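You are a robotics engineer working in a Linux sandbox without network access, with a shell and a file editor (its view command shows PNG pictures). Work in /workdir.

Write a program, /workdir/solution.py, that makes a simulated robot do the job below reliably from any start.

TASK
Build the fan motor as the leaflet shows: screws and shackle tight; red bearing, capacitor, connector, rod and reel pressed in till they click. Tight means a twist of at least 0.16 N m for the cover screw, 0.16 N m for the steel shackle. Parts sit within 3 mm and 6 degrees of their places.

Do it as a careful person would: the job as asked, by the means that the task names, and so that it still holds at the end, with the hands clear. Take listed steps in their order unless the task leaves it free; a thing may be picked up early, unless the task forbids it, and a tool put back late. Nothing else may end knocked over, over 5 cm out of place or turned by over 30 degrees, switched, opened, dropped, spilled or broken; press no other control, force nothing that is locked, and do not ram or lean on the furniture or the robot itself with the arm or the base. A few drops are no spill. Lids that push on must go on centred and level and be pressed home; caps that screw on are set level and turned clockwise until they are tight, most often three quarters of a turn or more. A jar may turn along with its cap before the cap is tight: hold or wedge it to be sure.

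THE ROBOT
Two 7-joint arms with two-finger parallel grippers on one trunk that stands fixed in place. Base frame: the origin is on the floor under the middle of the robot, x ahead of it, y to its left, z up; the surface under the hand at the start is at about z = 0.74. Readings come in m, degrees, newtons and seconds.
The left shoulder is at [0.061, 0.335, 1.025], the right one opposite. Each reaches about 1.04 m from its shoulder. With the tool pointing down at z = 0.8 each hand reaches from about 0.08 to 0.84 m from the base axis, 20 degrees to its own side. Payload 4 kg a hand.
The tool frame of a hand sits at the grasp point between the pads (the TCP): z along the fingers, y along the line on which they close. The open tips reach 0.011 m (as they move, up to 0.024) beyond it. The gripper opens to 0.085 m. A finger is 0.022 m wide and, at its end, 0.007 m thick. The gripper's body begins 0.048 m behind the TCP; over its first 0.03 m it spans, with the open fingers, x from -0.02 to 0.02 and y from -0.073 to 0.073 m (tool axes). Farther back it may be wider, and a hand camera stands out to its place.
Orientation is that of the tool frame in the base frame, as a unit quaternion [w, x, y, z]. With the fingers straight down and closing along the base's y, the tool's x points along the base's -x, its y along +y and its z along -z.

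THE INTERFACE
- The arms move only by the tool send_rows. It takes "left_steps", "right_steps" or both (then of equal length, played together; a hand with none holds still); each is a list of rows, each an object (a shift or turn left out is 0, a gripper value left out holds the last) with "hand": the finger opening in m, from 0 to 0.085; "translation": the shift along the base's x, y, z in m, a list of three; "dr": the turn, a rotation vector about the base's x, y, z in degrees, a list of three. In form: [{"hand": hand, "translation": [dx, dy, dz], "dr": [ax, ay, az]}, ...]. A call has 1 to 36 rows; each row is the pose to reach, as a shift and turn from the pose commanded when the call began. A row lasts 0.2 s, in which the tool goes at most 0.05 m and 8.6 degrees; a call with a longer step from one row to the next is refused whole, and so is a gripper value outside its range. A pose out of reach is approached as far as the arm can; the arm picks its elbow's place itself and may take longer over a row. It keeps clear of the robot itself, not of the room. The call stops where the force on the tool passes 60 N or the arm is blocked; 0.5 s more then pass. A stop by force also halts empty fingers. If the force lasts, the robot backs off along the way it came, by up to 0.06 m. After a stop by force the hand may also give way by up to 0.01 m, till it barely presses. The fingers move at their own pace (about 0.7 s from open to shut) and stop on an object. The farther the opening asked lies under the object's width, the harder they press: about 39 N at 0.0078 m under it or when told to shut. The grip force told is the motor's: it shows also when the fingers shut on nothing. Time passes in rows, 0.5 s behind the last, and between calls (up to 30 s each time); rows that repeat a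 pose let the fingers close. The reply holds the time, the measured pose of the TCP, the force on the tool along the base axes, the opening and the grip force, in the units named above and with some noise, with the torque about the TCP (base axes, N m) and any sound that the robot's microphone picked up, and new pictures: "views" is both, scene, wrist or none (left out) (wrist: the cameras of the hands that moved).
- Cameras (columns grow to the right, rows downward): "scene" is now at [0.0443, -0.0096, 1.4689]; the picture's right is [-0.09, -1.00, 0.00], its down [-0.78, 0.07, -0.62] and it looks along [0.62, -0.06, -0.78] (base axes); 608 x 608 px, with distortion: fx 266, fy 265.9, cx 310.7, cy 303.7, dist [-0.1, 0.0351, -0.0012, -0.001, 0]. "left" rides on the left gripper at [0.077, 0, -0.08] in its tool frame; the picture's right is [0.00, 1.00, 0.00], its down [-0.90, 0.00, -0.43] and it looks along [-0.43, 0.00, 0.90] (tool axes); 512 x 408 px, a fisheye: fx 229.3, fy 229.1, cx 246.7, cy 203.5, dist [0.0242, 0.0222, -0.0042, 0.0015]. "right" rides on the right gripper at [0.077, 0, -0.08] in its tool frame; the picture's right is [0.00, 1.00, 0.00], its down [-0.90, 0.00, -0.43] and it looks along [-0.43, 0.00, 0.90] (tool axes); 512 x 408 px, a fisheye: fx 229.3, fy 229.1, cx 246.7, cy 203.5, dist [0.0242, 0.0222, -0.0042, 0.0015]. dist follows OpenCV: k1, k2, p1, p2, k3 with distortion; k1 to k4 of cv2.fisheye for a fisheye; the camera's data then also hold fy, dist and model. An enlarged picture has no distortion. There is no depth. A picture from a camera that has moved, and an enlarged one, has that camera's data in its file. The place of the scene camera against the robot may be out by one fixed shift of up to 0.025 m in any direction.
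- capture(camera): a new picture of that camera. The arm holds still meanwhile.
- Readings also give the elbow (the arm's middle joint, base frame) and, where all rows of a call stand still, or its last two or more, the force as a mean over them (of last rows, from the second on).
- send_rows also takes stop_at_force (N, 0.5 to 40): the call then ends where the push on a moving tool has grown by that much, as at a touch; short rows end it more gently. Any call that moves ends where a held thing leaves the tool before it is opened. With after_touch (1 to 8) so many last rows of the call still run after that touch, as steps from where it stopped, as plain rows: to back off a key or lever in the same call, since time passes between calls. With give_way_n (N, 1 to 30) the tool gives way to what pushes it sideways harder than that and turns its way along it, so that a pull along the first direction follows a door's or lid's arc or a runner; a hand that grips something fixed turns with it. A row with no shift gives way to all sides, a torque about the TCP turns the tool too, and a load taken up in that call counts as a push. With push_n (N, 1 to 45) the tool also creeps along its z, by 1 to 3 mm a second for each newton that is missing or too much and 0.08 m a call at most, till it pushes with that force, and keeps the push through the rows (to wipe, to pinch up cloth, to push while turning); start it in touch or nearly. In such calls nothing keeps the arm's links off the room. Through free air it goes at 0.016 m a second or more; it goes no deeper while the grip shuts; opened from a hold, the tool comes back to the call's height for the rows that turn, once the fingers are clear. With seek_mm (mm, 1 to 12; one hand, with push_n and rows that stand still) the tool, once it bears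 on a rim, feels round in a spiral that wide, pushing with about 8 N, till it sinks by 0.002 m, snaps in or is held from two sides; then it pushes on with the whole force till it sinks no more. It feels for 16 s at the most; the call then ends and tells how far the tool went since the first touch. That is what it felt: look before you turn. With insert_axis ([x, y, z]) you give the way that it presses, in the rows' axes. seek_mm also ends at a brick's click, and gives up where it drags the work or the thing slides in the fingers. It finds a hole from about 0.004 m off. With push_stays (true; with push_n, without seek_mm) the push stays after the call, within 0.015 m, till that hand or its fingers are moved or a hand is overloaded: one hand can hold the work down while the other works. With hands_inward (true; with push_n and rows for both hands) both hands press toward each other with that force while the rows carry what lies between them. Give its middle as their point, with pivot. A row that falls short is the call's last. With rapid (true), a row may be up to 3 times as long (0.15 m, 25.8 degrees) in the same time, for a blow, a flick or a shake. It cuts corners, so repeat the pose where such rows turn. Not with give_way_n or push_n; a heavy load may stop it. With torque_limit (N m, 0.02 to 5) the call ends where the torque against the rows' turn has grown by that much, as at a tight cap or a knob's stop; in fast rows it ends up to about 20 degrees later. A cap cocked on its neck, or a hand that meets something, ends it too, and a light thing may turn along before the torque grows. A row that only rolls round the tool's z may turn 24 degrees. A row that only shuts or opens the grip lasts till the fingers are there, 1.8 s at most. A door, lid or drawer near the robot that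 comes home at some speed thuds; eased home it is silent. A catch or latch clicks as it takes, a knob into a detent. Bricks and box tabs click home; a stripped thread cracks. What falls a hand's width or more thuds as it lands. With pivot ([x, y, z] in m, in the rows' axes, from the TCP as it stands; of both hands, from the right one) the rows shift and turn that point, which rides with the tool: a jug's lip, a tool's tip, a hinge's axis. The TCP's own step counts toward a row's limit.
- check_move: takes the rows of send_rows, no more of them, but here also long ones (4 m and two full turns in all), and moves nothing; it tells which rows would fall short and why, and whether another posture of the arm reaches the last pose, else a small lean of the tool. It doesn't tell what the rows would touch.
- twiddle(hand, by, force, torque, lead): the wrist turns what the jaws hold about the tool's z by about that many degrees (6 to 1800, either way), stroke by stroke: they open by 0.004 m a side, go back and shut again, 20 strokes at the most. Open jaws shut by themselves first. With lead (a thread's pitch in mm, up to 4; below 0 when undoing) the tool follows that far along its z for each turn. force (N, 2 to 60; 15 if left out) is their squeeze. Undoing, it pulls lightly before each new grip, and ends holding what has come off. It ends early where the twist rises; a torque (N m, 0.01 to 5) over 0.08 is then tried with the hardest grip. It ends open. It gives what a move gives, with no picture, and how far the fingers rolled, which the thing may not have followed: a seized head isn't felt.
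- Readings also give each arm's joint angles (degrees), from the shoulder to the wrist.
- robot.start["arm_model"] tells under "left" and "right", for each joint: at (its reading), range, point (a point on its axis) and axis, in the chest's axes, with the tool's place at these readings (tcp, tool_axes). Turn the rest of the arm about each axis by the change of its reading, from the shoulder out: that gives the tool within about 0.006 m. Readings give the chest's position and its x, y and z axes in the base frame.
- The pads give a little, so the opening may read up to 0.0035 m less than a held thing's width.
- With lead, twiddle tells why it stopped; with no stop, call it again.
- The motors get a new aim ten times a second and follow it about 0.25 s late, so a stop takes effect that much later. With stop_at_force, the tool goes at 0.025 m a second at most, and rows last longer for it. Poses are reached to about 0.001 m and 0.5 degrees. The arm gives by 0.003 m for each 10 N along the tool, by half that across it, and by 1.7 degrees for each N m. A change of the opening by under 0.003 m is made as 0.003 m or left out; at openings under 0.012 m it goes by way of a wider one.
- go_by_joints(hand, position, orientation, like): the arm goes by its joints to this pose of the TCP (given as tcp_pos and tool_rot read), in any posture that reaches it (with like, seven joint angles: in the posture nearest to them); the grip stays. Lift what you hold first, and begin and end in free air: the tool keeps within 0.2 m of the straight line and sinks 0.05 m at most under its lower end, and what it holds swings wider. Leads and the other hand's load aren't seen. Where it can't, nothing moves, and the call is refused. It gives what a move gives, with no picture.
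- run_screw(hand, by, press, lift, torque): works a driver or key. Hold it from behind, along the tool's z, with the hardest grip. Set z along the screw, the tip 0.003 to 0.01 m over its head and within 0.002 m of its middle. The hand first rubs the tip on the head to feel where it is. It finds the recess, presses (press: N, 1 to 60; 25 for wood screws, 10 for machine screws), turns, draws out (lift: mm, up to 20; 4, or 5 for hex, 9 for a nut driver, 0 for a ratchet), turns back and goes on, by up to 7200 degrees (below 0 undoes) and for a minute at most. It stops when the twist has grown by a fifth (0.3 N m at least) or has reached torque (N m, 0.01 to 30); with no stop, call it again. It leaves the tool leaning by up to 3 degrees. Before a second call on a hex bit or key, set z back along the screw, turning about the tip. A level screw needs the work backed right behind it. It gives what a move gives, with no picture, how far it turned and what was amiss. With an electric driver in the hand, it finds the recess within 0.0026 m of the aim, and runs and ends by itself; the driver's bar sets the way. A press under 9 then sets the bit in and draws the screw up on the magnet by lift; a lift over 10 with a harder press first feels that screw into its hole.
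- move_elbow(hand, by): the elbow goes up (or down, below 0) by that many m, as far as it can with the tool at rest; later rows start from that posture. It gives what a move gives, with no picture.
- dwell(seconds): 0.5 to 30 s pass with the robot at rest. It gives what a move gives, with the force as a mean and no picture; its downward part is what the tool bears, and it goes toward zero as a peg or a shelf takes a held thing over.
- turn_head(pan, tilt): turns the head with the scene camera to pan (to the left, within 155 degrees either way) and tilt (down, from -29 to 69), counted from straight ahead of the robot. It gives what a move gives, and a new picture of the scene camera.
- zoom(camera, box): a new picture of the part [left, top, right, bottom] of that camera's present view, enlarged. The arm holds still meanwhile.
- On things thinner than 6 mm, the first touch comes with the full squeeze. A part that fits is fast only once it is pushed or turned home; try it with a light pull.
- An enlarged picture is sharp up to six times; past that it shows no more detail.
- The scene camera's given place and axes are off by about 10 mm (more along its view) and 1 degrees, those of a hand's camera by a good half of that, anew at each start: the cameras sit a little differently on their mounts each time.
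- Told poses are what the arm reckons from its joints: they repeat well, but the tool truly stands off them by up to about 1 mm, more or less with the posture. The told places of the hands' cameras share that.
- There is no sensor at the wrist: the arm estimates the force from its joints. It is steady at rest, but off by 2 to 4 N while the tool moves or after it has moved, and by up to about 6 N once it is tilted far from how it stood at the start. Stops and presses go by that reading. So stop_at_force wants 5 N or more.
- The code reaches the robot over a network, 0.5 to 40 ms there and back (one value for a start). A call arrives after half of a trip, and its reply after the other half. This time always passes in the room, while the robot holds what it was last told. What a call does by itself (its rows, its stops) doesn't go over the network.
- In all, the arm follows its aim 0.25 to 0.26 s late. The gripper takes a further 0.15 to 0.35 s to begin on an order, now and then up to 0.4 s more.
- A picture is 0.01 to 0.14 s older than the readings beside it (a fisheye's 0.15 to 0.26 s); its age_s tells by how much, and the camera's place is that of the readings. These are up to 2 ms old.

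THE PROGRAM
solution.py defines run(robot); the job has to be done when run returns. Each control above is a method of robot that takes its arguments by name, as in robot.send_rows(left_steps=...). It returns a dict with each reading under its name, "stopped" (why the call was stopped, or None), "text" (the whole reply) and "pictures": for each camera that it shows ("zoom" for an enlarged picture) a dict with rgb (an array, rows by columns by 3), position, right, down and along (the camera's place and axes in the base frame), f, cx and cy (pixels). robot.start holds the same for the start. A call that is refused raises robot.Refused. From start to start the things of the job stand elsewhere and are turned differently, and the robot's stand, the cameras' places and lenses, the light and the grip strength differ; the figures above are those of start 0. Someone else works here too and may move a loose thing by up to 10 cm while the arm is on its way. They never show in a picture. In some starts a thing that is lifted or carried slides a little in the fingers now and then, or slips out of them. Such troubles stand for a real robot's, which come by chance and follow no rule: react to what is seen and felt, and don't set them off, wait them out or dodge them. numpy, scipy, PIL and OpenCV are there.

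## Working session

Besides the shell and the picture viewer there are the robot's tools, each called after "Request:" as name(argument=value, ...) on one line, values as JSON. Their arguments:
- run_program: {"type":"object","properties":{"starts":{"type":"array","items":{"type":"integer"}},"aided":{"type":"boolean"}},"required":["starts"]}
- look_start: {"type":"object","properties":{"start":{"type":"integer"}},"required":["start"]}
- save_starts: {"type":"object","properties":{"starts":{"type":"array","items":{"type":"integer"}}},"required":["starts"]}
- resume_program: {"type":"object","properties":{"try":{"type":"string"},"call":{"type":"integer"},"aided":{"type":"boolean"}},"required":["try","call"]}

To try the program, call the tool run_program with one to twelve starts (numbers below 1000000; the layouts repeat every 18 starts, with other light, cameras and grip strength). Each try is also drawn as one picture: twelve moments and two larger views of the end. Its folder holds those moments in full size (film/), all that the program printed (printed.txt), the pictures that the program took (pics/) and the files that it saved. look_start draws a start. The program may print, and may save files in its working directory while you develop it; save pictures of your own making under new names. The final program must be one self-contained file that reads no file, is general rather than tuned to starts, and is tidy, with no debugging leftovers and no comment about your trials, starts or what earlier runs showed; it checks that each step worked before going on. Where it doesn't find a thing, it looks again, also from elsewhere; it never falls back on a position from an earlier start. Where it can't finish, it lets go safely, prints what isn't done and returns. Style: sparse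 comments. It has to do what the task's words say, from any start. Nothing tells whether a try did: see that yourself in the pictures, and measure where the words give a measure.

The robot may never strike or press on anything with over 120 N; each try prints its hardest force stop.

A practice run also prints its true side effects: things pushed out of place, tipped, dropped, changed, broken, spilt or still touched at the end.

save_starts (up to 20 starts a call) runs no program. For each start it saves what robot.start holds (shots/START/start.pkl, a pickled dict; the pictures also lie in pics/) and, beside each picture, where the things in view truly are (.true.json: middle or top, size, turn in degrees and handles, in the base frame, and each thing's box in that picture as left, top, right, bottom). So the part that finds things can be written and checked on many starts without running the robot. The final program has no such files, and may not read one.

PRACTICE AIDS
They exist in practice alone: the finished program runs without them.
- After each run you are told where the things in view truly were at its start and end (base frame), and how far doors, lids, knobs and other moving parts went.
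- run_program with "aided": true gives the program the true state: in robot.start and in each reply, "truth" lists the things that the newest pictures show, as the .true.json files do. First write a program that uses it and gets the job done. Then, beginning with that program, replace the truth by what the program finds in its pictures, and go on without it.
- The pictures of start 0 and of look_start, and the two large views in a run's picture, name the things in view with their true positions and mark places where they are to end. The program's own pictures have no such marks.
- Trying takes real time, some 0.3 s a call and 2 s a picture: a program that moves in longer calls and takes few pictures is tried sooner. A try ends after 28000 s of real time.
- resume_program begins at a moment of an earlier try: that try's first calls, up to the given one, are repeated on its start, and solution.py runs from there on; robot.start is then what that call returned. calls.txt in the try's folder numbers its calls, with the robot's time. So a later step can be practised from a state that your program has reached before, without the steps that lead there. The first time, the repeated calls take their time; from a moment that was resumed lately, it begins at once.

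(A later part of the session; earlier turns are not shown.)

```bash
cd /workdir; ls; ls src dev runs | head -100; wc -l src/*.py; cat src/a_geom.py src/b_parts.py
```

```text
dev
pics
runs
shots
solution.py
src
start0
dev:
__pycache__
base.py
build.py
collect.py
devlog.py
ed.py
hdr.py
m3.pkl
mont.py
resume.py
show.py
tools.py
truth.py

runs:
002_start0
003_start3
004_start3
005_start3
006_start3
007_start3
008_start3
009_start3
010_start3
011_start3
012_start3
013_start3
014_start3
015_start3
016_start3
017_start3
018_start3
019_start3
020_start3
021_start3
022_start3
023_start3
024_start3
025_start0
025_start1
026_start18
026_start19
027_start20
027_start22
027_start23
027_start24
027_start25
027_start26
027_start27
027_start29
027_start30
027_start31
027_start32
027_start35
028_start3
029_start10
029_start2
029_start3
029_start7
030_start10
031_start10
031_start2
031_start3
031_start7

src:
a_geom.py
b_parts.py
c_vision.py
d_arm.py
e_bench.py
f_find.py
g_plan.py
h_look.py
i_hands.py
j_job.py
   218 src/a_geom.py
   113 src/b_parts.py
   244 src/c_vision.py
   201 src/d_arm.py
   105 src/e_bench.py
   190 src/f_find.py
   237 src/g_plan.py
   211 src/h_look.py
   133 src/i_hands.py
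   370 src/j_job.py
  2022 total
"""Builds the fan motor. Lengths are in millimetres and angles in degrees, except in calls to the robot."""
import contextlib
import copy
import functools
import itertools
from collections import namedtuple

import cv2
import numpy as np
from scipy.spatial import Delaunay
from scipy.spatial.transform import Rotation

X, Y, Z = np.eye(3)


def unit(v):
    v = np.asarray(v, float)
    return v / np.maximum(np.linalg.norm(v, axis=-1, keepdims=True), 1e-9)


def norm(v):
    return float(np.linalg.norm(v))


def turn(axis, degrees):
    return Rotation.from_rotvec(unit(axis) * degrees, degrees=True).as_matrix()


def rotvec(matrix):
    return Rotation.from_matrix(matrix).as_rotvec(degrees=True)


def angle(a, b):
    return float(np.degrees(np.arccos(np.clip(unit(a) @ unit(b), -1, 1))))


def swing(a, b):
    """The shortest turn that takes direction a to direction b."""
    axis = np.cross(a, b)
    return turn(axis if norm(axis) > 1e-9 else np.cross(a, [0.6, 0.8, 0.1]), angle(a, b))


def flat(v):
    return np.array([v[0], v[1], 0.0])


def bearing_of(v):
    return float(np.degrees(np.arctan2(v[1], v[0])))


def wrap(degrees, period=360):
    return (degrees + period / 2) % period - period / 2


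class Pose:
    def __init__(self, p=(0, 0, 0), R=np.eye(3)):
        self.p, self.R = np.array(p, float), np.array(R, float)

    def __matmul__(self, other):
        return Pose(self.R @ other.p + self.p, self.R @ other.R)

    def __call__(self, points):
        return np.asarray(points, float) @ self.R.T + self.p

    def __add__(self, shift):
        return Pose(self.p + shift, self.R)

    def __sub__(self, shift):
        return Pose(self.p - shift, self.R)

    def inv(self):
        return Pose(-self.R.T @ self.p, self.R.T)

    def turned(self, R, about):
        return Pose(about + R @ (self.p - about), R @ self.R)

    def at_height(self, z):
        return Pose((*self.p[:2], z), self.R)

    @property
    def tilt(self):
        return angle(self.R[:, 2], Z)

    @property
    def yaw(self):
        return bearing_of((swing(self.R[:, 2], Z) @ self.R)[:, 0])


# ---------------------------------------------------------------- solids

# Edges are rows of start, end and the normals of both faces; smooth edges show only as outlines.
Solid = namedtuple("Solid", "triangles edges sharp")


def lathe(profile, sides=24, smooth=()):
    """A solid of revolution about z; the (radius, z) profile runs from below round the outside to the top."""
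    profile = np.array(profile, float)
    closed = profile[0, 0] > 0 and profile[-1, 0] > 0 and len(profile) > 2
    a = np.arange(sides + 1) * 2 * np.pi / sides
    spokes = np.c_[np.cos(a), np.sin(a), 0 * a]
    between = unit(spokes[1:] + spokes[:-1])
    rings = [r * spokes / np.cos(np.pi / sides) ** (2 / 3) + z * Z for r, z in profile]
    count = len(profile)
    triangles, edges, sharp, normals = [], [], [], {}
    for i in range(count if closed else count - 1):
        j = (i + 1) % count
        dr, dz = unit(profile[j] - profile[i])
        normals[i] = n = dz * between - dr * Z
        low, high = rings[i], rings[j]
        if profile[i, 0] > 0:
            triangles.append(np.stack([low[:-1], low[1:], high[1:]], 1))
        if profile[j, 0] > 0:
            triangles.append(np.stack([low[:-1], high[1:], high[:-1]], 1))
        if dz:
            edges.append(np.stack([low[:-1], high[:-1], n, np.roll(n, 1, 0)], 1))
            sharp += [False] * sides
    for i in range(count):
        if profile[i, 0] > 0:
            after, before = normals.get(i), normals.get((i - 1) % count)
            after, before = (before if after is None else after), (after if before is None else before)
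            edges.append(np.stack([rings[i][:-1], rings[i][1:], after, before], 1))
            sharp += [i not in smooth] * sides
    return Solid(np.concatenate(triangles), np.concatenate(edges), np.array(sharp))


def prism(polygon, z0, z1):
    """A counter-clockwise polygon drawn out along z."""
    polygon = np.array(polygon, float)
    low, high = (np.c_[polygon, np.full(len(polygon), z)] for z in (z0, z1))
    low2, high2 = np.roll(low, -1, 0), np.roll(high, -1, 0)
    n = unit(np.cross(low2 - low, Z))
    up = np.tile(Z, (len(n), 1))
    cap = [t for t in Delaunay(polygon).simplices
           if cv2.pointPolygonTest(polygon.astype(np.float32), tuple(polygon[t].mean(0)), False) > 0]
    cap = np.array(cap)
    triangles = np.concatenate([np.stack([low, low2, high2], 1), np.stack([low, high2, high], 1),
                                high[cap], low[cap[:, ::-1]]])
    edges = np.concatenate([np.stack([low, low2, n, -up], 1), np.stack([high, high2, n, up], 1),
                            np.stack([low, high, n, np.roll(n, 1, 0)], 1)])
    return Solid(triangles, edges, np.einsum("ij,ij->i", edges[:, 2], edges[:, 3]) < 0.8)


def box(x0, x1, y0, y1, z0, z1):
    return prism([(x0, y0), (x1, y0), (x1, y1), (x0, y1)], z0, z1)


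def spot(x, y, z, radius):
    return moved(lathe([(radius, 0.05), (0, 0.05)], 12), Pose((x, y, z)))


def moved(solid, pose):
    edges = np.concatenate([pose(solid.edges[:, :2]), solid.edges[:, 2:] @ pose.R.T], 1)
    return Solid(pose(solid.triangles), edges, solid.sharp)


def squeezed(solid, factors):
    edges = np.concatenate([solid.edges[:, :2] * factors, unit(solid.edges[:, 2:] / factors)], 1)
    return Solid(solid.triangles * factors, edges, solid.sharp)


def split(triangles, times):
    for _ in range(times):
        middles = (triangles + np.roll(triangles, -1, 1)) / 2
        corners = np.stack([triangles, middles, np.roll(middles, 1, 1)], 2).reshape(-1, 3, 3)
        triangles = np.concatenate([corners, middles])
    return triangles


def hidden(points, eye, triangles):
    """Which points lie behind one of the triangles, seen from the eye."""
    t = (triangles - eye).astype(np.float32)
    n = normals_of(t)
    facing = np.einsum("ij,ij->i", n, t[:, 0]) < -1e-6
    t, n = t[facing], unit(n[facing]).astype(np.float32)
    rays = (points - eye).astype(np.float32)
    behind = rays @ n.T < np.einsum("ij,ij->i", n, t[:, 0]) - 0.12
    for k in range(3):
        behind &= rays @ np.cross(t[:, k], t[:, k - 1]).T >= 0
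    return behind.any(1)


def paint(triangles, size):
    """For each pixel, the number of the last flat triangle that covers it, or -1."""
    numbers = np.full((size[1], size[0]), -1, np.int32)
    for i, corners in enumerate(np.clip(np.round(triangles * 16), -1e5, 1e5).astype(np.int32)):
        cv2.fillConvexPoly(numbers, corners, i, cv2.LINE_8, 4)
    return numbers


def normals_of(triangles):
    return np.cross(triangles[:, 1] - triangles[:, 0], triangles[:, 2] - triangles[:, 0])


class Shape:
    def __init__(self, spacing, *solids):
        self.solids = solids
        self.triangles = np.concatenate([s.triangles for s in solids])
        edges, sharp = np.concatenate([s.edges for s in solids]), np.concatenate([s.sharp for s in solids])
        along = edges[:, 1] - edges[:, 0]
        length = np.linalg.norm(along, axis=1)
        count = np.maximum(1, np.round(length / spacing)).astype(int)
        self.source = which = np.repeat(np.arange(len(edges)), count)
        share = np.concatenate([(np.arange(c) + 0.5) / c for c in count])
        self.points = edges[which, 0] + share[:, None] * along[which]
        self.tangents, self.normals, self.sharp = unit(along)[which], edges[which, 2:], sharp[which]
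        self.lengths = (length / count)[which]
        self.corners = np.unique(self.triangles.reshape(-1, 3).round(2), axis=0)
        self.low, self.high = self.corners.min(0), self.corners.max(0)
        areas = np.linalg.norm(normals_of(self.triangles), axis=1)
        self.area, self.middle = areas.sum() / 2, Z * np.average(self.triangles[..., 2].mean(1), weights=areas)
        self.skin = np.vstack([self.corners[::len(self.corners) // 200 + 1], self.points[::len(self.points) // 200 + 1]])
        self.radius = np.linalg.norm(self.corners - self.middle, axis=1).max()

    def outline(self, eye):
        """The indices of the edge points that show from the eye, given in the shape's frame."""
        front = np.einsum("ikj,ij->ik", self.normals, eye - self.points) > 0
        shown = np.flatnonzero(np.where(self.sharp, front.any(1), front[:, 0] != front[:, 1]))
        return shown[~hidden(self.points[shown], eye, self.triangles)]
# ---------------------------------------------------------------- the parts, with z up and the origin at the foot

EAR_ANGLES = (180, 60, -60)
EAR_RADIUS = 85.0
EARS = [Pose(EAR_RADIUS * turn(Z, a) @ X - 3 * Z) for a in EAR_ANGLES]  # loose screws on the upper cover
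UPRIGHT = Pose(R=[[0, 0, 1], [1, 0, 0], [0, 1, 0]])


def ears(z0, z1):
    ear = prism([(77, -11.6), (92.6, -9.3), (93.6, -8), (93.6, 8), (92.6, 9.3), (77, 11.6)], z0, z1)
    return [moved(s, Pose(R=turn(Z, a))) for a in EAR_ANGLES for s in (ear, spot(EAR_RADIUS, 0, z1, 2.8))]


def circle_of(count, radius, phase=0.0):
    return [radius * turn(Z, phase + 360 * i / count)[:2, 0] for i in range(count)]


def race(outer, seal, bore, height):
    return Shape(1.2, lathe([(outer - 0.8, 0), (outer, 1), (outer, height - 1), (outer - 0.8, height),
                             (seal[0], height), (seal[1], height), (bore + 0.8, height), (bore, height - 1),
                             (bore, 0.5)], 32))


def pocket(y, half_x, half_y, z0, z1):
    return [box(-half_x - 1.5, half_x + 1.5, y + s * half_y - 0.75 + 0.75 * s, y + s * half_y + 0.75 + 0.75 * s, z0, z1)
            for s in (-1, 1)] + [box(s * (half_x + 0.75) - 0.75, s * (half_x + 0.75) + 0.75, y - half_y, y + half_y, z0, z1)
                                 for s in (-1, 1)]


def fork(x0, x1):
    prong = [(3.4, 36), (14.9, 36), (12, 49.7), (5.8, 49.7), (3.4, 45.3)]
    return [moved(s, UPRIGHT) for s in (prism(prong, x0, x1), prism([(-y, z) for y, z in prong[::-1]], x0, x1),
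                                        box(-14.9, 14.9, 18.9, 36, x0, x1))]


POCKETS = {"capacitor": -26.0, "connector": 24.0}
DOTS = {"capacitor": (-10, 10), "connector": (-9, 0, 9)}
SHAPES = {
    "base": Shape(3, lathe([(0, 0), (52, 0), (79.2, 18.3), (79.2, 29), (75.7, 29), (74.5, 27.7), (74.5, 21.4),
                            (64.1, 21.5), (50.5, 4), (22, 3), (22.1, 8.8), (17.1, 8.8), (16.3, 3), (0, 3)], 48),
                  *ears(19, 29)),
    "red bearing": race(16, (13, 9.2), 6.2, 10),
    "ring": Shape(3, lathe([(74, 0), (74, 11.5), (74, 14), (61.3, 14), (61.3, 11.5), (61.3, 0)], 48)),
    "stator": Shape(2, lathe([(0, 0), (6, 0), (6, 15), (59.6, 15), (59.6, 29.2), (9.5, 29.2), (9.5, 34.4),
                              (7.4, 34.4), (7.4, 92.8), (6, 94.3), (0, 94.3)], 32)),
    "spacer": Shape(1.2, lathe([(11.4, 0), (11.4, 8), (8.5, 8), (7.75, 7), (7.75, 1), (8.5, 0)], 32)),
    "blue bearing": race(17.5, (14.5, 10.8), 7.75, 11),
    "cover": Shape(3, lathe([(79.2, 0), (79.2, 10.4), (68, 10.4), (53.2, 24.2), (24.1, 24.2), (24.1, 35),
                             (12.15, 35), (12.15, 32), (19, 32), (19, 21), (52, 21), (74.5, 7), (74.5, 0)], 48),
                   *ears(0, 4), *[spot(x, y, 24.2, 3.3) for x, y in circle_of(12, 39.6)]),
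    "screw": Shape(0.6, lathe([(0, 0), (1.9, 0), (2.4, 0.6), (2.4, 12), (4.5, 12), (4.5, 15), (3.5, 16.1), (0, 16.1)], 16, smooth=(2,))),
    "bracket": Shape(2, lathe([(11.6, 0), (11.6, 6), (42.2, 6), (42.2, 9.3), (11.6, 9.3), (11.6, 18.6), (8.6, 18.6),
                               (7.8, 17.8), (7.8, 0)], 32),
                     *pocket(POCKETS["capacitor"], 18.3, 8.8, 9.3, 13.3),
                     *pocket(POCKETS["connector"], 14.3, 6.8, 9.3, 13.3)),
    "capacitor": Shape(1.5, box(-18, 18, -8.5, 8.5, 0, 26), *[spot(x, 0, 26, 1.8) for x in DOTS["capacitor"]]),
    "connector": Shape(1.2, box(-14, 14, -6.5, 6.5, 0, 18), *[spot(x, 0, 18, 2.2) for x in DOTS["connector"]]),
    "rod": Shape(2, lathe([(0, 0), (13.4, 0), (13.4, 43), (10.25, 43), (10.25, 123.5), (5.8, 123.5), (5.8, 138.5),
                           (0, 138.5)])),
    "canopy": Shape(2.5, lathe([(51, 0), (48.2, 35.4), (17.9, 57.8), (17.9, 78), (11.5, 78), (10.9, 77), (10.9, 56),
                                (46, 34), (49, 0)], 40)),
    "shackle": Shape(1.5, lathe([(0, 0), (13.9, 0), (13.9, 16)]), box(-14.5, 14.5, -14.9, 14.9, 16, 18.9),
                     *fork(11.5, 14.5), *fork(-14.5, -11.5)),
    "reel": Shape(1.2, lathe([(0, 0), (2.9, 0), (2.9, 7.5), (15, 7.5), (16.7, 9), (16.7, 13), (14, 18), (16.7, 23),
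                              (16.7, 27), (15, 28.5), (2.9, 28.5), (2.9, 36), (0, 36)], 32, smooth=(4, 5, 7, 8))),
    "driver": Shape(2, lathe([(0, 0), (0.8, 0), (2.85, 4), (2.95, 15), (2.95, 102.7)], 16, smooth=(1, 2)),
                    squeezed(lathe([(0, 102.7), (9.9, 102.7), (12.9, 105.2), (13.9, 110.7), (12.8, 126.1), (16.2, 145),
                                    (16.9, 166), (17, 188), (16.3, 197), (9.5, 202.5), (0, 204)],
                                   smooth=(1, 2, 3, 5, 6, 8, 9)), (0.91, 1, 1))),
}
SCREWS = ("screw 1", "screw 2", "screw 3")
SHAPES.update(dict.fromkeys(SCREWS, SHAPES["screw"]))

# The board's origin is the middle of its top; the leaflet's is the middle of its foot.
STRIP_HOLES = np.array([(-75, -210 + y, 0.0) for y in (35, 0, -35)])
SHAPES["board"] = Shape(6, box(-160, 160, -390, 390, -12, 0), box(-84, -66, -257.5, -162.5, 0, 8),
                        box(-87, -63, -289, -284.5, 0, 4.5), box(-87, -63, -315.5, -311, 0, 4.5),
                        moved(lathe([(35, 0), (35, 8.4), (20, 8.4), (20, 0)]), Pose((-85, 150, 0))),
                        moved(lathe([(50, 0), (50, 17), (30, 17), (30, 0)]), Pose((85, 180, 0))))
SHAPES["leaflet"] = Shape(6, moved(box(0, 2, -210, 210, 0, 297), Pose(Z, turn(Y, 27))))
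BASE_ON_BOARD = Pose((-35, 0, 0))


def finger_tip(width):
    """How far the tips reach beyond the TCP."""
    return np.sqrt(57.15 ** 2 - (width / 2 - 6.2) ** 2) - 33.3


def hand_boxes(width, play=0):
    """The hand as boxes in the tool's frame, from the pads back; play is how much farther each finger opens."""
    gap, wide, tip = width / 2, width / 2 + play, finger_tip(width)
    finger = [(-11, 11, gap, wide + 6.5, tip - 37.5, tip), (-7.5, 7.5, gap + 6.5, wide + 13.5, tip - 40, tip - 6),
              (-17.5, 17.5, gap + 1, wide + 34, tip - 56, tip - 39), (-19.5, 19.5, gap + 10, 63 + wide / 3, -95, tip - 54)]
    fingers = [(b[0], b[1], *sorted((s * b[2], s * b[3])), b[4], b[5]) for b in finger for s in (1, -1)]
    return np.array(fingers + [(-15, 15, -30, 30, -100, -48), (-38, 38, -38, 38, -180, -98),
                               (-56, -29, -21, 21, -123, -83), (30, 101, -17, 17, -126, -81),
                               (30, 84, -46, 46, -174, -130), (-46, 46, -46, 46, -340, -180)], float)


def hand_triangles(width):
    return np.concatenate([box(*b).triangles for b in hand_boxes(width)[:9] + [-0.6, 0.6] * 3])


@functools.lru_cache(None)
def hand_points(width, play, thorough=True):
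    """Points on the fingers, and more widely spaced ones on the rest of the hand."""
    clouds = []
    for limits, spacing in zip(hand_boxes(width, play).reshape(-1, 3, 2), [3] * 4 + [5] * 2 + [12] * 8):
        counts = np.ceil(np.ptp(limits, axis=1) / spacing).astype(int) + 1 if thorough else np.full(3, 2)
        index = np.indices(counts).reshape(3, -1).T
        index = index[((index == 0) | (index == counts - 1)).any(1)]
        clouds.append((limits[:, 0] + index / (counts - 1) * np.ptp(limits, axis=1)).astype(np.float32))
    return np.vstack(clouds[:6]), np.vstack(clouds[6:])
```

```bash
cd /workdir; cat src/c_vision.py src/d_arm.py
```

```text
# ---------------------------------------------------------------- pictures and model fitting

NO_TRIANGLES = np.zeros((0, 3, 3))
COLOURS = {  # ranges of View.tones
    "wood": ((0.33, 0.52), (-0.26, -0.02), (-0.5, 1.2)),
    "grey": ((0.09, 0.32), (-0.02, 0.26), (-1.5, 2)),
    "white": ((0.08, 0.3), (0.02, 0.24), (0.45, 2)),
    "black": ((0.11, 0.32), (0.02, 0.26), (-2, -0.12)),
    "cream": ((0.17, 0.34), (-0.26, -0.02), (0.4, 2)),
    "brass": ((0.12, 0.5), (-0.9, -0.29), (-0.7, 2)),
    "yellow": ((0.2, 0.6), (-2.5, -0.5), (-0.2, 2)),
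    "green": ((-1.2, -0.2), (-0.7, -0.14), (-0.5, 2)),
    "blue": ((-0.7, 0.05), (0.35, 1.2), (-0.6, 2)),
    "red": ((0.85, 1.8), (-0.2, 0.3), (-0.6, 1)),
    "brown": ((0.46, 0.85), (-0.07, 0.2), (-1.5, 0.4)),
    "dark brown": ((0.36, 0.75), (-0.3, 0.12), (-1.8, -0.45)),
    "orange": ((0.53, 0.95), (-0.45, -0.06), (0.1, 1.3)),
    "copper": ((0.6, 1.6), (-1.5, -0.3), (-1, 1.5)),
}


class View:
    """An enlarged picture. Its camera is the told pose followed by the mount's correction."""

    def __init__(self, picture, mount=Pose(), hand=NO_TRIANGLES, tint=0):
        axes = np.array([picture[k] for k in ("right", "down", "along")], float).T
        self.told = Pose(np.array(picture["position"]) * 1000, Rotation.from_matrix(axes).as_matrix())
        self.camera = self.told @ mount
        self.f, self.centre = picture["f"], np.array([picture["cx"], picture["cy"]])
        self.rgb = np.asarray(picture["rgb"])
        self.hand, self.blockers, self.tint = hand, hand, tint
        self.size = np.array(self.rgb.shape[1::-1])
        self.slopes = {}
        self.votes = None

    def project(self, points):
        local = (points - self.camera.p) @ self.camera.R
        return local[..., :2] / np.maximum(local[..., 2:], 1) * self.f + self.centre

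    def ray(self, pixels):
        pixels = (np.asarray(pixels, float) - self.centre) / self.f
        return np.concatenate([pixels, np.ones_like(pixels[..., :1])], -1) @ self.camera.R.T

    def on_plane(self, pixels, z):
        ray = self.ray(pixels)
        return self.camera.p + ray * (z - self.camera.p[2]) / ray[..., 2:]

    def scale(self, point):
        """Pixels per millimetre at a point."""
        return self.f / ((point - self.camera.p) @ self.camera.R[:, 2])

    def sees(self, points, margin=3):
        pixels = self.project(points)
        seen = ((pixels > margin) & (pixels < self.size - 1 - margin)).all(1)
        return seen & ~hidden(points, self.camera.p, self.blockers)

    def around(self, point, radius, others=()):
        """The piece of the picture round a point, in which the other triangles also hide things."""
        piece, middle = copy.copy(self), self.project(point)
        half = radius * self.scale(point) * np.hypot(1, (middle - self.centre) / self.f)
        low = np.clip(middle - half, 0, self.size - 16).astype(int)
        high = np.clip(middle + half, low + 16, self.size).astype(int)
        piece.rgb, piece.slopes = self.rgb[low[1]:high[1], low[0]:high[0]], {}
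        piece.centre, piece.size = self.centre - low, high - low
        triangles = np.concatenate([self.blockers, *others])
        pixels = piece.project(triangles)
        facing = np.einsum("ij,ij->i", normals_of(triangles), triangles[:, 0] - self.camera.p) < 0
        piece.blockers = triangles[facing & (pixels.max(1) > 0).all(1) & (pixels.min(1) < piece.size).all(1)]
        return piece

    def covered(self, triangles, zoom=1):
        facing = np.einsum("ij,ij->i", normals_of(triangles), triangles[:, 0] - self.camera.p) < 0
        ahead = ((triangles - self.camera.p) @ self.camera.R[:, 2]).min(1) > 5
        pixels = self.project(triangles[facing & ahead])
        pixels = pixels[(pixels.max(1) > 0).all(1) & (pixels.min(1) < self.size).all(1)]
        return paint((pixels + 0.5) * zoom - 0.5, np.rint(self.size * zoom).astype(int)) >= 0

    def tones(self):
        """Red and blue against green, and brightness: as logarithms, counted from the board's own."""
        red, green, blue = np.log(cv2.GaussianBlur(self.rgb, (0, 0), 0.8).astype(np.float32) + 4).transpose(2, 0, 1)
        return np.dstack([red - green, blue - green, green]) - self.tint

    def mask(self, *colours):
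        tones = self.tones()
        ranges = [np.transpose(COLOURS[colour]) for colour in colours]
        mask = np.any([((tones > low) & (tones < high)).all(2) for low, high in ranges], 0)
        return cv2.morphologyEx(mask.astype(np.uint8), cv2.MORPH_OPEN, np.ones((3, 3), np.uint8)) > 0

    def sample(self, layer, points):
        return cv2.remap(layer.astype(np.float32), self.project(points).astype(np.float32), None, cv2.INTER_LINEAR)

    def slope(self, blur):
        """Colour gradients along columns and rows, in units of the picture's grain."""
        if blur not in self.slopes:
            tone = cv2.GaussianBlur(np.log(self.rgb.astype(np.float32) + 25), (0, 0), blur)
            both = [cv2.Sobel(tone, cv2.CV_32F, k, 1 - k) for k in (1, 0)]
            grain = np.median(np.sqrt((both[0][::3, ::3] ** 2 + both[1][::3, ::3] ** 2).sum(2)))
            self.slopes[blur] = [g / max(grain, 0.04 / blur) for g in both]
        return self.slopes[blur]

    def edges(self, shape, pose):
        """The visible edge points of a shape: their indices, places, pixels and normals in the picture."""
        shown = shape.outline(pose.inv()(self.camera.p))
        shown = shown[self.sees(pose(shape.points[shown]))]
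        points = pose(shape.points[shown])
        pixels = self.project(points)
        along = self.project(points + shape.tangents[shown] @ pose.R.T) - pixels
        weights = np.linalg.norm(along, axis=1) * shape.lengths[shown] / self.scale(pose.p)
        return shown, points, pixels, unit(along)[:, ::-1] * [1, -1], weights

    def contrast(self, pixels, normals, offsets, blur):
        """The gradient across each edge, less that along it, at offsets along its normal."""
        at = (pixels[:, None] + offsets[:, None] * normals[:, None]).astype(np.float32)
        gx, gy = (cv2.remap(g, at, None, cv2.INTER_CUBIC) for g in self.slope(blur))
        nx, ny = normals[:, 0, None, None], normals[:, 1, None, None]
        across, along = (np.linalg.norm(g, axis=2) for g in (gx * nx + gy * ny, gy * nx - gx * ny))
        return np.maximum(across - 1.5 * along, 0), across


def edge_maps(view, zoom):
    """For eight directions, how near each pixel of the shrunk picture is to an edge across that direction."""
    gx, gy = view.slope(1.0 if zoom > 0.4 else 2.0)
    xx, xy, yy = (gx * gx).sum(2), (gx * gy).sum(2), (gy * gy).sum(2)
    grid = np.mgrid[:view.size[1], :view.size[0]].astype(np.float32)
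    maps = []
    for a in np.radians(np.arange(8) * 22.5):
        c, s = float(np.cos(a)), float(np.sin(a))
        power = np.maximum(c * c * xx + 2 * c * s * xy + s * s * yy, 0)
        across, along = np.sqrt(power), np.sqrt(np.maximum(xx + yy - power, 0))
        ahead, behind = (cv2.remap(across, grid[1] + k * c, grid[0] + k * s, cv2.INTER_LINEAR) for k in (1, -1))
        clean = np.maximum(across - along, 0) ** 2 * (across >= np.maximum(ahead, behind))
        ridge = cv2.dilate(clean / (clean + 25), np.ones((2 * int(0.9 / zoom) + 1,) * 2, np.uint8))
        maps.append(cv2.GaussianBlur(cv2.resize(ridge, None, fx=zoom, fy=zoom, interpolation=cv2.INTER_AREA), (0, 0), 0.9))
    maps = np.array(maps)
    return maps - np.array([cv2.blur(m, (15, 15)) for m in maps]) * 0.5


def sweep(view, shape, poses, span, cell):
    """Slides each pose by up to span over the picture. Returns the best places with their scores, best first."""
    scale = view.scale(poses[0](shape.middle))
    zoom = min(1.0, 1 / (cell * scale))
    steps = int(np.ceil(span * scale * zoom))
    maps = np.pad(edge_maps(view, zoom), ((0, 0), (steps, steps + 1), (steps, steps + 1)))
    if view.votes is not None:
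        votes = np.pad(cv2.resize(view.votes, None, fx=zoom, fy=zoom, interpolation=cv2.INTER_AREA), steps)
        votes /= shape.area * (scale * zoom) ** 2 / 2
    found = []
    for pose in poses:
        _, _, pixels, normals, weights = view.edges(shape, pose)
        if weights.sum() < shape.radius:
            continue
        every = len(weights) // 200 + 1
        channels = np.round(np.degrees(np.arctan2(normals[:, 1], normals[:, 0])) / 22.5).astype(int) % 8
        cells = np.round((pixels + 0.5) * zoom - 0.5).astype(int)
        score = sum(w * maps[k, v:v + 2 * steps + 1, u:u + 2 * steps + 1]
                    for w, k, (u, v) in zip(weights[::every], channels[::every], cells[::every]))
        score = score / (0.5 * weights[::every].sum() + 5 * shape.radius / every)
        if view.votes is not None:
            score += cv2.matchTemplate(votes, view.covered(pose(shape.triangles), zoom).astype(np.float32), cv2.TM_CCORR)
        shift = (np.array(np.unravel_index(score.argmax(), score.shape))[::-1] - steps) / zoom
        middle = pose(shape.middle)
        found.append((score.max(), pose + (view.on_plane(view.project(middle) + shift, middle[2]) - middle)))
    return sorted(found, key=lambda f: -f[0])


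def match_edges(view, shape, pose, reach):
    """For each visible edge point: the offset (mm) of the likeliest picture edge, its weight and its Jacobian."""
    shown, points, pixels, normals, weights = view.edges(shape, pose)
    if len(shown) < 3:
        return shown[:0], np.zeros(0), np.zeros(0), np.zeros((0, 3)), np.zeros((0, 3))
    scale = view.scale(pose(shape.middle))
    span = max(reach * scale, 2.0)
    step = max(0.5, span / 16)
    offsets = np.arange(-np.ceil(span / step) - 1, np.ceil(span / step) + 2) * step
    clean, across = view.contrast(pixels, normals, offsets, 1.0 if step < 1 else 2.0)
    middle = across[:, 1:-1]
    peaks = (middle >= across[:, :-2]) & (middle > across[:, 2:])
    strength = peaks * clean[:, 1:-1] ** 2 / (clean[:, 1:-1] ** 2 + 25)
    k = np.argmax(strength * np.exp(-(offsets[1:-1] / span) ** 2), axis=1)
    rows = np.arange(len(k))
    a, b, c = (across[rows, k + j] for j in range(3))
    found = offsets[k + 1] + step * np.clip((a - c) / (2 * np.minimum(a - 2 * b + c, -1e-6)), -1, 1)
    local = (points - view.camera.p) @ view.camera.R
    pull = np.c_[normals, -np.einsum("ij,ij->i", normals, local[:, :2] / local[:, 2:])] * view.f / local[:, 2:]
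    return shown, found / scale, weights * strength[rows, k], pull @ view.camera.R.T / scale, points


def support(views, shape, pose, slack=0.3):
    """How much of a shape's visible edges the pictures show; about 1 for a plain match."""
    got = total = 0.0
    for view in views:
        _, offsets, weights, _, _ = match_edges(view, shape, pose, slack)
        limit = max(slack, 1.2 / view.scale(pose.p))
        got += weights @ np.exp(-(offsets / limit) ** 2)
        total += 0.3 * view.edges(shape, pose)[4].sum() + 5 * shape.radius
    return got / max(total, 1e-6)


def refine(views, shape, pose, reach, firm, axes=np.eye(3), rounds=6):
    """Fits a pose to the edges. firm holds the start's weight for turns about and shifts along the axes."""
    start, units, both = pose, np.repeat([shape.radius ** 2, 1], 3), np.kron(np.eye(2), axes)
    firm, damping = both @ np.diag(firm * units) @ both.T, np.diag(0.05 * units)
    for window in np.geomspace(reach, min(reach, 0.4), rounds):
        middle = pose(shape.middle)
        found = [match_edges(view, shape, pose, window) for view in views]
        offsets, weights, pulls, points = (np.concatenate([f[k] for f in found]) for k in range(1, 5))
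        jacobian = np.c_[np.cross(points - middle, pulls), pulls]
        drift = np.r_[np.radians(rotvec(pose.R @ start.R.T)), middle - start(shape.middle)]
        step = np.zeros(6)
        for width in (0.7, 0.45, 0.3):
            w = weights / (1 + ((offsets - jacobian @ step) / (width * window)) ** 2) ** 2
            step = np.linalg.solve(jacobian.T * w @ jacobian + firm + damping, jacobian.T * w @ offsets - firm @ drift)
        pose = pose.turned(Rotation.from_rotvec(step[:3]).as_matrix(), middle) + step[3:]
    return pose


def calibrate(views, shape, pose):
    """Fits the mount of a hand's camera along with the pose of a level thing that all views show."""
    mount = Pose()
    for window in (24, 9, 3, 2, 1.5, 1, 0.7, 0.5, 0.4, 0.4):
        if window == 2:
            pose = max((pose.turned(turn(Z, a), pose.p) for a in range(-12, 13, 2)),
                       key=lambda q: support(views[:3], shape, q, 1.0))
        rows, offsets, weights = [], [], []
        for view in views:
            _, found, weight, pulls, points = match_edges(view, shape, pose, window)
            if window > 5:
                depths = [pose + unit(pose.p - view.camera.p) * d for d in np.linspace(-window, window, 11)]
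                found = pulls @ (sweep(view, shape, depths, window, window / 12)[0][1].p - pose.p)
            rows.append(np.c_[np.cross(points - pose.p, pulls)[:, 2], pulls,
                              -np.cross(points - view.camera.p, pulls) @ view.camera.R, -pulls @ view.camera.R])
            offsets.append(found)
            weights.append(weight)
        jacobian, offsets, weights = map(np.concatenate, (rows, offsets, weights))
        damping = np.diag([1e8 if window > 2 else 1e3, 0.1, 0.1, 0.1, 1e3, 1e3, 1e8 if window > 2 else 1e3, 0.1, 0.1, 0.1])
        step = np.zeros(10)
        for width in (1, 0.6, 0.4):
            w = weights / (1 + ((offsets - jacobian @ step) / (width * window)) ** 2) ** 2
            step = np.linalg.solve(jacobian.T * w @ jacobian + damping, jacobian.T * w @ offsets)
        pose = pose.turned(turn(Z, np.degrees(step[0])), pose.p) + step[1:4]
        mount = mount @ Pose(step[7:], Rotation.from_rotvec(step[4:7]).as_matrix())
        for view in views:
            view.camera = view.told @ mount
    return pose, mount
# ---------------------------------------------------------------- arms

class Trouble(Exception):
    """A step did not work."""


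DOWN = np.diag([-1.0, 1.0, -1.0])
UPPER_ARM, FOREARM, WRIST_TO_TCP = 421.0, 314.0, 309.5
GIVE = 0.3  # millimetres a newton
Posture = namedtuple("Posture", "elbow wrist distance bend roll")


def tool_turn(yaw, pointing=-Z):
    return swing(-Z, pointing) @ turn(Z, yaw) @ DOWN


def tool_yaw(R):
    return bearing_of((swing(R[:, 2], -Z) @ R @ DOWN)[:, 0])


def between(start, goal, by, count):
    """Poses from start to goal, turning by that much about the vertical."""
    yaw = tool_yaw(start.R)
    return [Pose(start.p + share * (goal.p - start.p),
                 tool_turn(yaw + share * by, start.R[:, 2] + share * (goal.R[:, 2] - start.R[:, 2])))
            for share in np.linspace(0, 1, count + 1)]


def lens_matrix(lens):
    return np.array([[lens["f"], 0, lens["cx"]], [0, lens.get("fy", lens["f"]), lens["cy"]], [0, 0, 1]])


def window(lens, local, radius):
    """The box of a camera's picture that holds a ball, given in the camera's frame."""
    middle, half = local[:2] / local[2], radius / local[2] * np.hypot(1, local[:2] / local[2])
    rim = np.c_[middle + half * np.array([(-1, 0), (0, -1), (1, 0), (0, 1)]), np.ones(4)]
    project = cv2.fisheye.projectPoints if lens.get("model") == "fisheye" else cv2.projectPoints
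    pixels = project(rim[None], np.zeros(3), np.zeros(3), lens_matrix(lens), np.array(lens.get("dist", np.zeros(4)), float))[0]
    size = np.array(lens["rgb"].shape[1::-1])
    corners = np.clip(pixels.reshape(4, 2)[[0, 1, 2, 3], [0, 1, 0, 1]], 0, np.tile(size, 2))
    if local[2] < 10 or min(corners[2:] - corners[:2]) < 12:
        raise Trouble("the place is out of the camera's view")
    return [int(round(c)) for c in corners]


class Arm:
    def __init__(self, robot, side, readings):
        self.robot, self.side, self.readings = robot, side, readings
        self.sign = 1 if side == "left" else -1
        self.lens = robot.start["pictures"][side]
        self.lens_pose = self.pose.inv() @ View(self.lens).told
        self.mount, self.tint = Pose(), 0
        self.aim = self.pose
        self.clicks = 0
        self.load = None
        model = robot.start["arm_model"][side]
        self.shoulder = (np.array(model["point"][1]) + robot.start["chest position"]) * 1000
        self.roll_sign = -np.sign(np.dot(model["axis"][6], model["tool_axes"][2]))
        self.room = 450
        self.park = Pose((330, 450 * self.sign, 1080), tool_turn(180 + 30 * self.sign))

    def read(self, name):
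        return np.array(self.readings[f"{self.side}_{name}"], float)

    @property
    def pose(self):
        return Pose(self.read("tcp_pos") * 1000, Rotation.from_quat(np.roll(self.read("tool_rot"), -1)).as_matrix())

    @property
    def width(self):
        return float(self.read("gripper_width")) * 1000

    @property
    def roll(self):
        """The last joint's angle, counted like the tool's yaw."""
        return self.roll_sign * self.read("joint angles")[6]

    @property
    def camera(self):
        """The camera's pose in the tool's frame."""
        return self.lens_pose @ self.mount

    def call(self, name, **arguments):
        try:
            reply = getattr(self.robot, name)(**arguments)
        except self.robot.Refused as refusal:
            raise Trouble(f"{name} was refused: {refusal}")
        self.readings.update(reply)
        log_call(self, name, arguments, reply)  #dev
        heard = [line for line in reply["text"].splitlines() if line.startswith("heard")]
        self.clicks += any("snap" in line or "click" in line for line in heard)
        return reply

    def posture(self, R, p):
        """The arm with its elbow up, for poses of the tool."""
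        wrist = p - WRIST_TO_TCP * R[..., 2]
        distance = np.linalg.norm(wrist - self.shoulder, axis=-1, keepdims=True)
        along = (wrist - self.shoulder) / distance
        out = (UPPER_ARM ** 2 - FOREARM ** 2 + distance ** 2) / (2 * distance)
        up = np.sqrt(np.maximum(UPPER_ARM ** 2 - out ** 2, 0)) * unit(Z - along * along[..., 2:])
        elbow = self.shoulder + out * along + up
        x, y, z = np.moveaxis(np.einsum("...i,...ij->...j", unit(wrist - elbow), R), -1, 0)
        return Posture(elbow, wrist, distance[..., 0], np.degrees(np.arccos(np.clip(z, -1, 1))), np.degrees(np.arctan2(y, x)))

    def strain(self, R, p):
        """How awkward tool poses are for this arm; infinite if out of reach."""
        _, wrist, distance, bend, roll = self.posture(R, p)
        reached = (distance > 262) & (distance < 720) & (bend > 15) & (bend < 110) & (abs(roll) < 155)
        reached &= self.sign * wrist[..., 1] < self.room
        return np.where(reached, (roll / 125) ** 4 + ((distance - 490) / 210) ** 6 + (bend / 105) ** 8, np.inf)

    def raise_elbow(self):
        """The elbow drifts sideways as the hand turns; on top it is clear of the room."""
        if norm(self.read("elbow") * 1000 - self.posture(self.pose.R, self.pose.p).elbow) > 55:
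            self.call("move_elbow", hand=self.side, by=0.3)

    def route(self, goals, step=45, swivel=7.5, start=None):
        """Poses through the goals, turning the way round that the wrist allows."""
        poses, at = [], start or self.aim
        roll = self.posture(at.R, at.p).roll
        if start is None:
            roll = self.roll + wrap(roll - self.roll)
        for goal in goals:
            by = wrap(tool_yaw(goal.R) - tool_yaw(at.R))
            roll += wrap(np.diff([self.posture(q.R, q.p).roll for q in between(at, goal, by, 8)])).sum()
            if abs(roll) > 180 and abs(by) > 25 or abs(roll) > 215:
                by, roll = by + wrap(roll) - roll, wrap(roll)
            samples = between(at, goal, by, 12)
            turning = 12 * max(norm(rotvec(b.R @ a.R.T)) for a, b in zip(samples, samples[1:]))
            poses += between(at, goal, by, int(np.ceil(max(norm(goal.p - at.p) / step, turning / swivel, 1))))[1:]
            at = goal
        return poses

    def rows(self, poses, width=None):
        hand = {} if width is None else {"hand": float(np.clip(width, 0, 85)) / 1000}
        return {self.side + "_steps": [{"translation": ((q.p - self.aim.p) / 1000).tolist(),
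                                        "dr": rotvec(q.R @ self.aim.R.T).tolist(), **hand} for q in poses]}

    def reaches(self, goals):
        try:
            return "every row is in reach" in self.call("check_move", **self.rows(self.route(goals, 400, 50)))["text"]
        except Trouble:
            return False

    def send(self, poses, width=None, **options):
        reply = self.call("send_rows", **self.rows(poses, width), **options)
        astray = norm(self.pose.p - poses[-1].p) > 15 or norm(rotvec(self.pose.R @ poses[-1].R.T)) > 6
        self.aim = self.pose if reply["stopped"] or astray else poses[-1]
        if "push_n" in options:
            self.aim = self.pose - GIVE * max(self.read("wrist_force")[2], 0) * Z
        return reply

    def move(self, *goals, width=None, step=45):
        far = norm(goals[-1].p - self.aim.p) > 10
        for corners in (goals, goals[-1:]):
            poses = self.route(corners, step) + [goals[-1]]
            drift = np.cumsum([angle(a.R[:, 2], b.R[:, 2]) / 27 + norm(rotvec(b.R @ a.R.T)) / 150 + 1 / 32
                               for a, b in zip([self.aim] + poses, poses)])
            for _, stage in itertools.groupby(zip(drift.astype(int), poses), key=lambda pair: pair[0]):
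                stopped = self.send([pose for _, pose in stage], width)["stopped"]
                if stopped:
                    raise Trouble(f"the {self.side} arm stopped: {stopped}")
                if drift[-1] > 0.6:
                    self.raise_elbow()
            if not far or norm(self.pose.p - goals[-1].p) < 3:
                return
            log("    off", self.pose.p - goals[-1].p)  #dev
            self.aim = self.pose
        if norm(self.pose.p - goals[-1].p) > 8:
            raise Trouble(f"the {self.side} arm fell short")

    def feel(self, goal, force=7):
        """Moves slowly toward a pose till the hand touches something; returns the way that is left."""
        self.send((self.route([goal], 5) + [goal])[:36], stop_at_force=force)
        return norm(goal.p - self.pose.p)

    def settle(self, goal, lift=1.0):
        """Reaches a pose closely: a fading sway frees the joints from sticking."""
        for _ in range(3):
            fading = [goal.turned(turn(Z, 0.4 * a), goal.p) + np.multiply((1, 1, lift), a)
                      for a in (1.6, -1.3, 1, -0.75, 0.5, -0.25, 0, 0)]
            self.send(self.route([goal], 20)[:-1] + fading)
            self.aim = self.pose
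            if norm(self.pose.p - goal.p) < 0.35:
                break

    def grip(self, width):
        self.send([self.aim], width)

    def twist(self):
        """The torque about the vertical, as a mean of some readings."""
        return np.mean([self.call("dwell", seconds=0.5)[self.side + "_torque"][2] for _ in range(3)])

    def seeing(self, eye, R):
        """The tool's pose that puts the camera at a point."""
        return Pose(eye - R @ self.camera.p, R)

    def view(self, point, radius):
        local = (self.pose @ self.camera).inv()(point)
        reply = self.call("zoom", camera=self.side, box=window(self.lens, local, radius))
        return View(reply["pictures"]["zoom"], self.mount, self.pose(hand_triangles(self.width)), self.tint)
```

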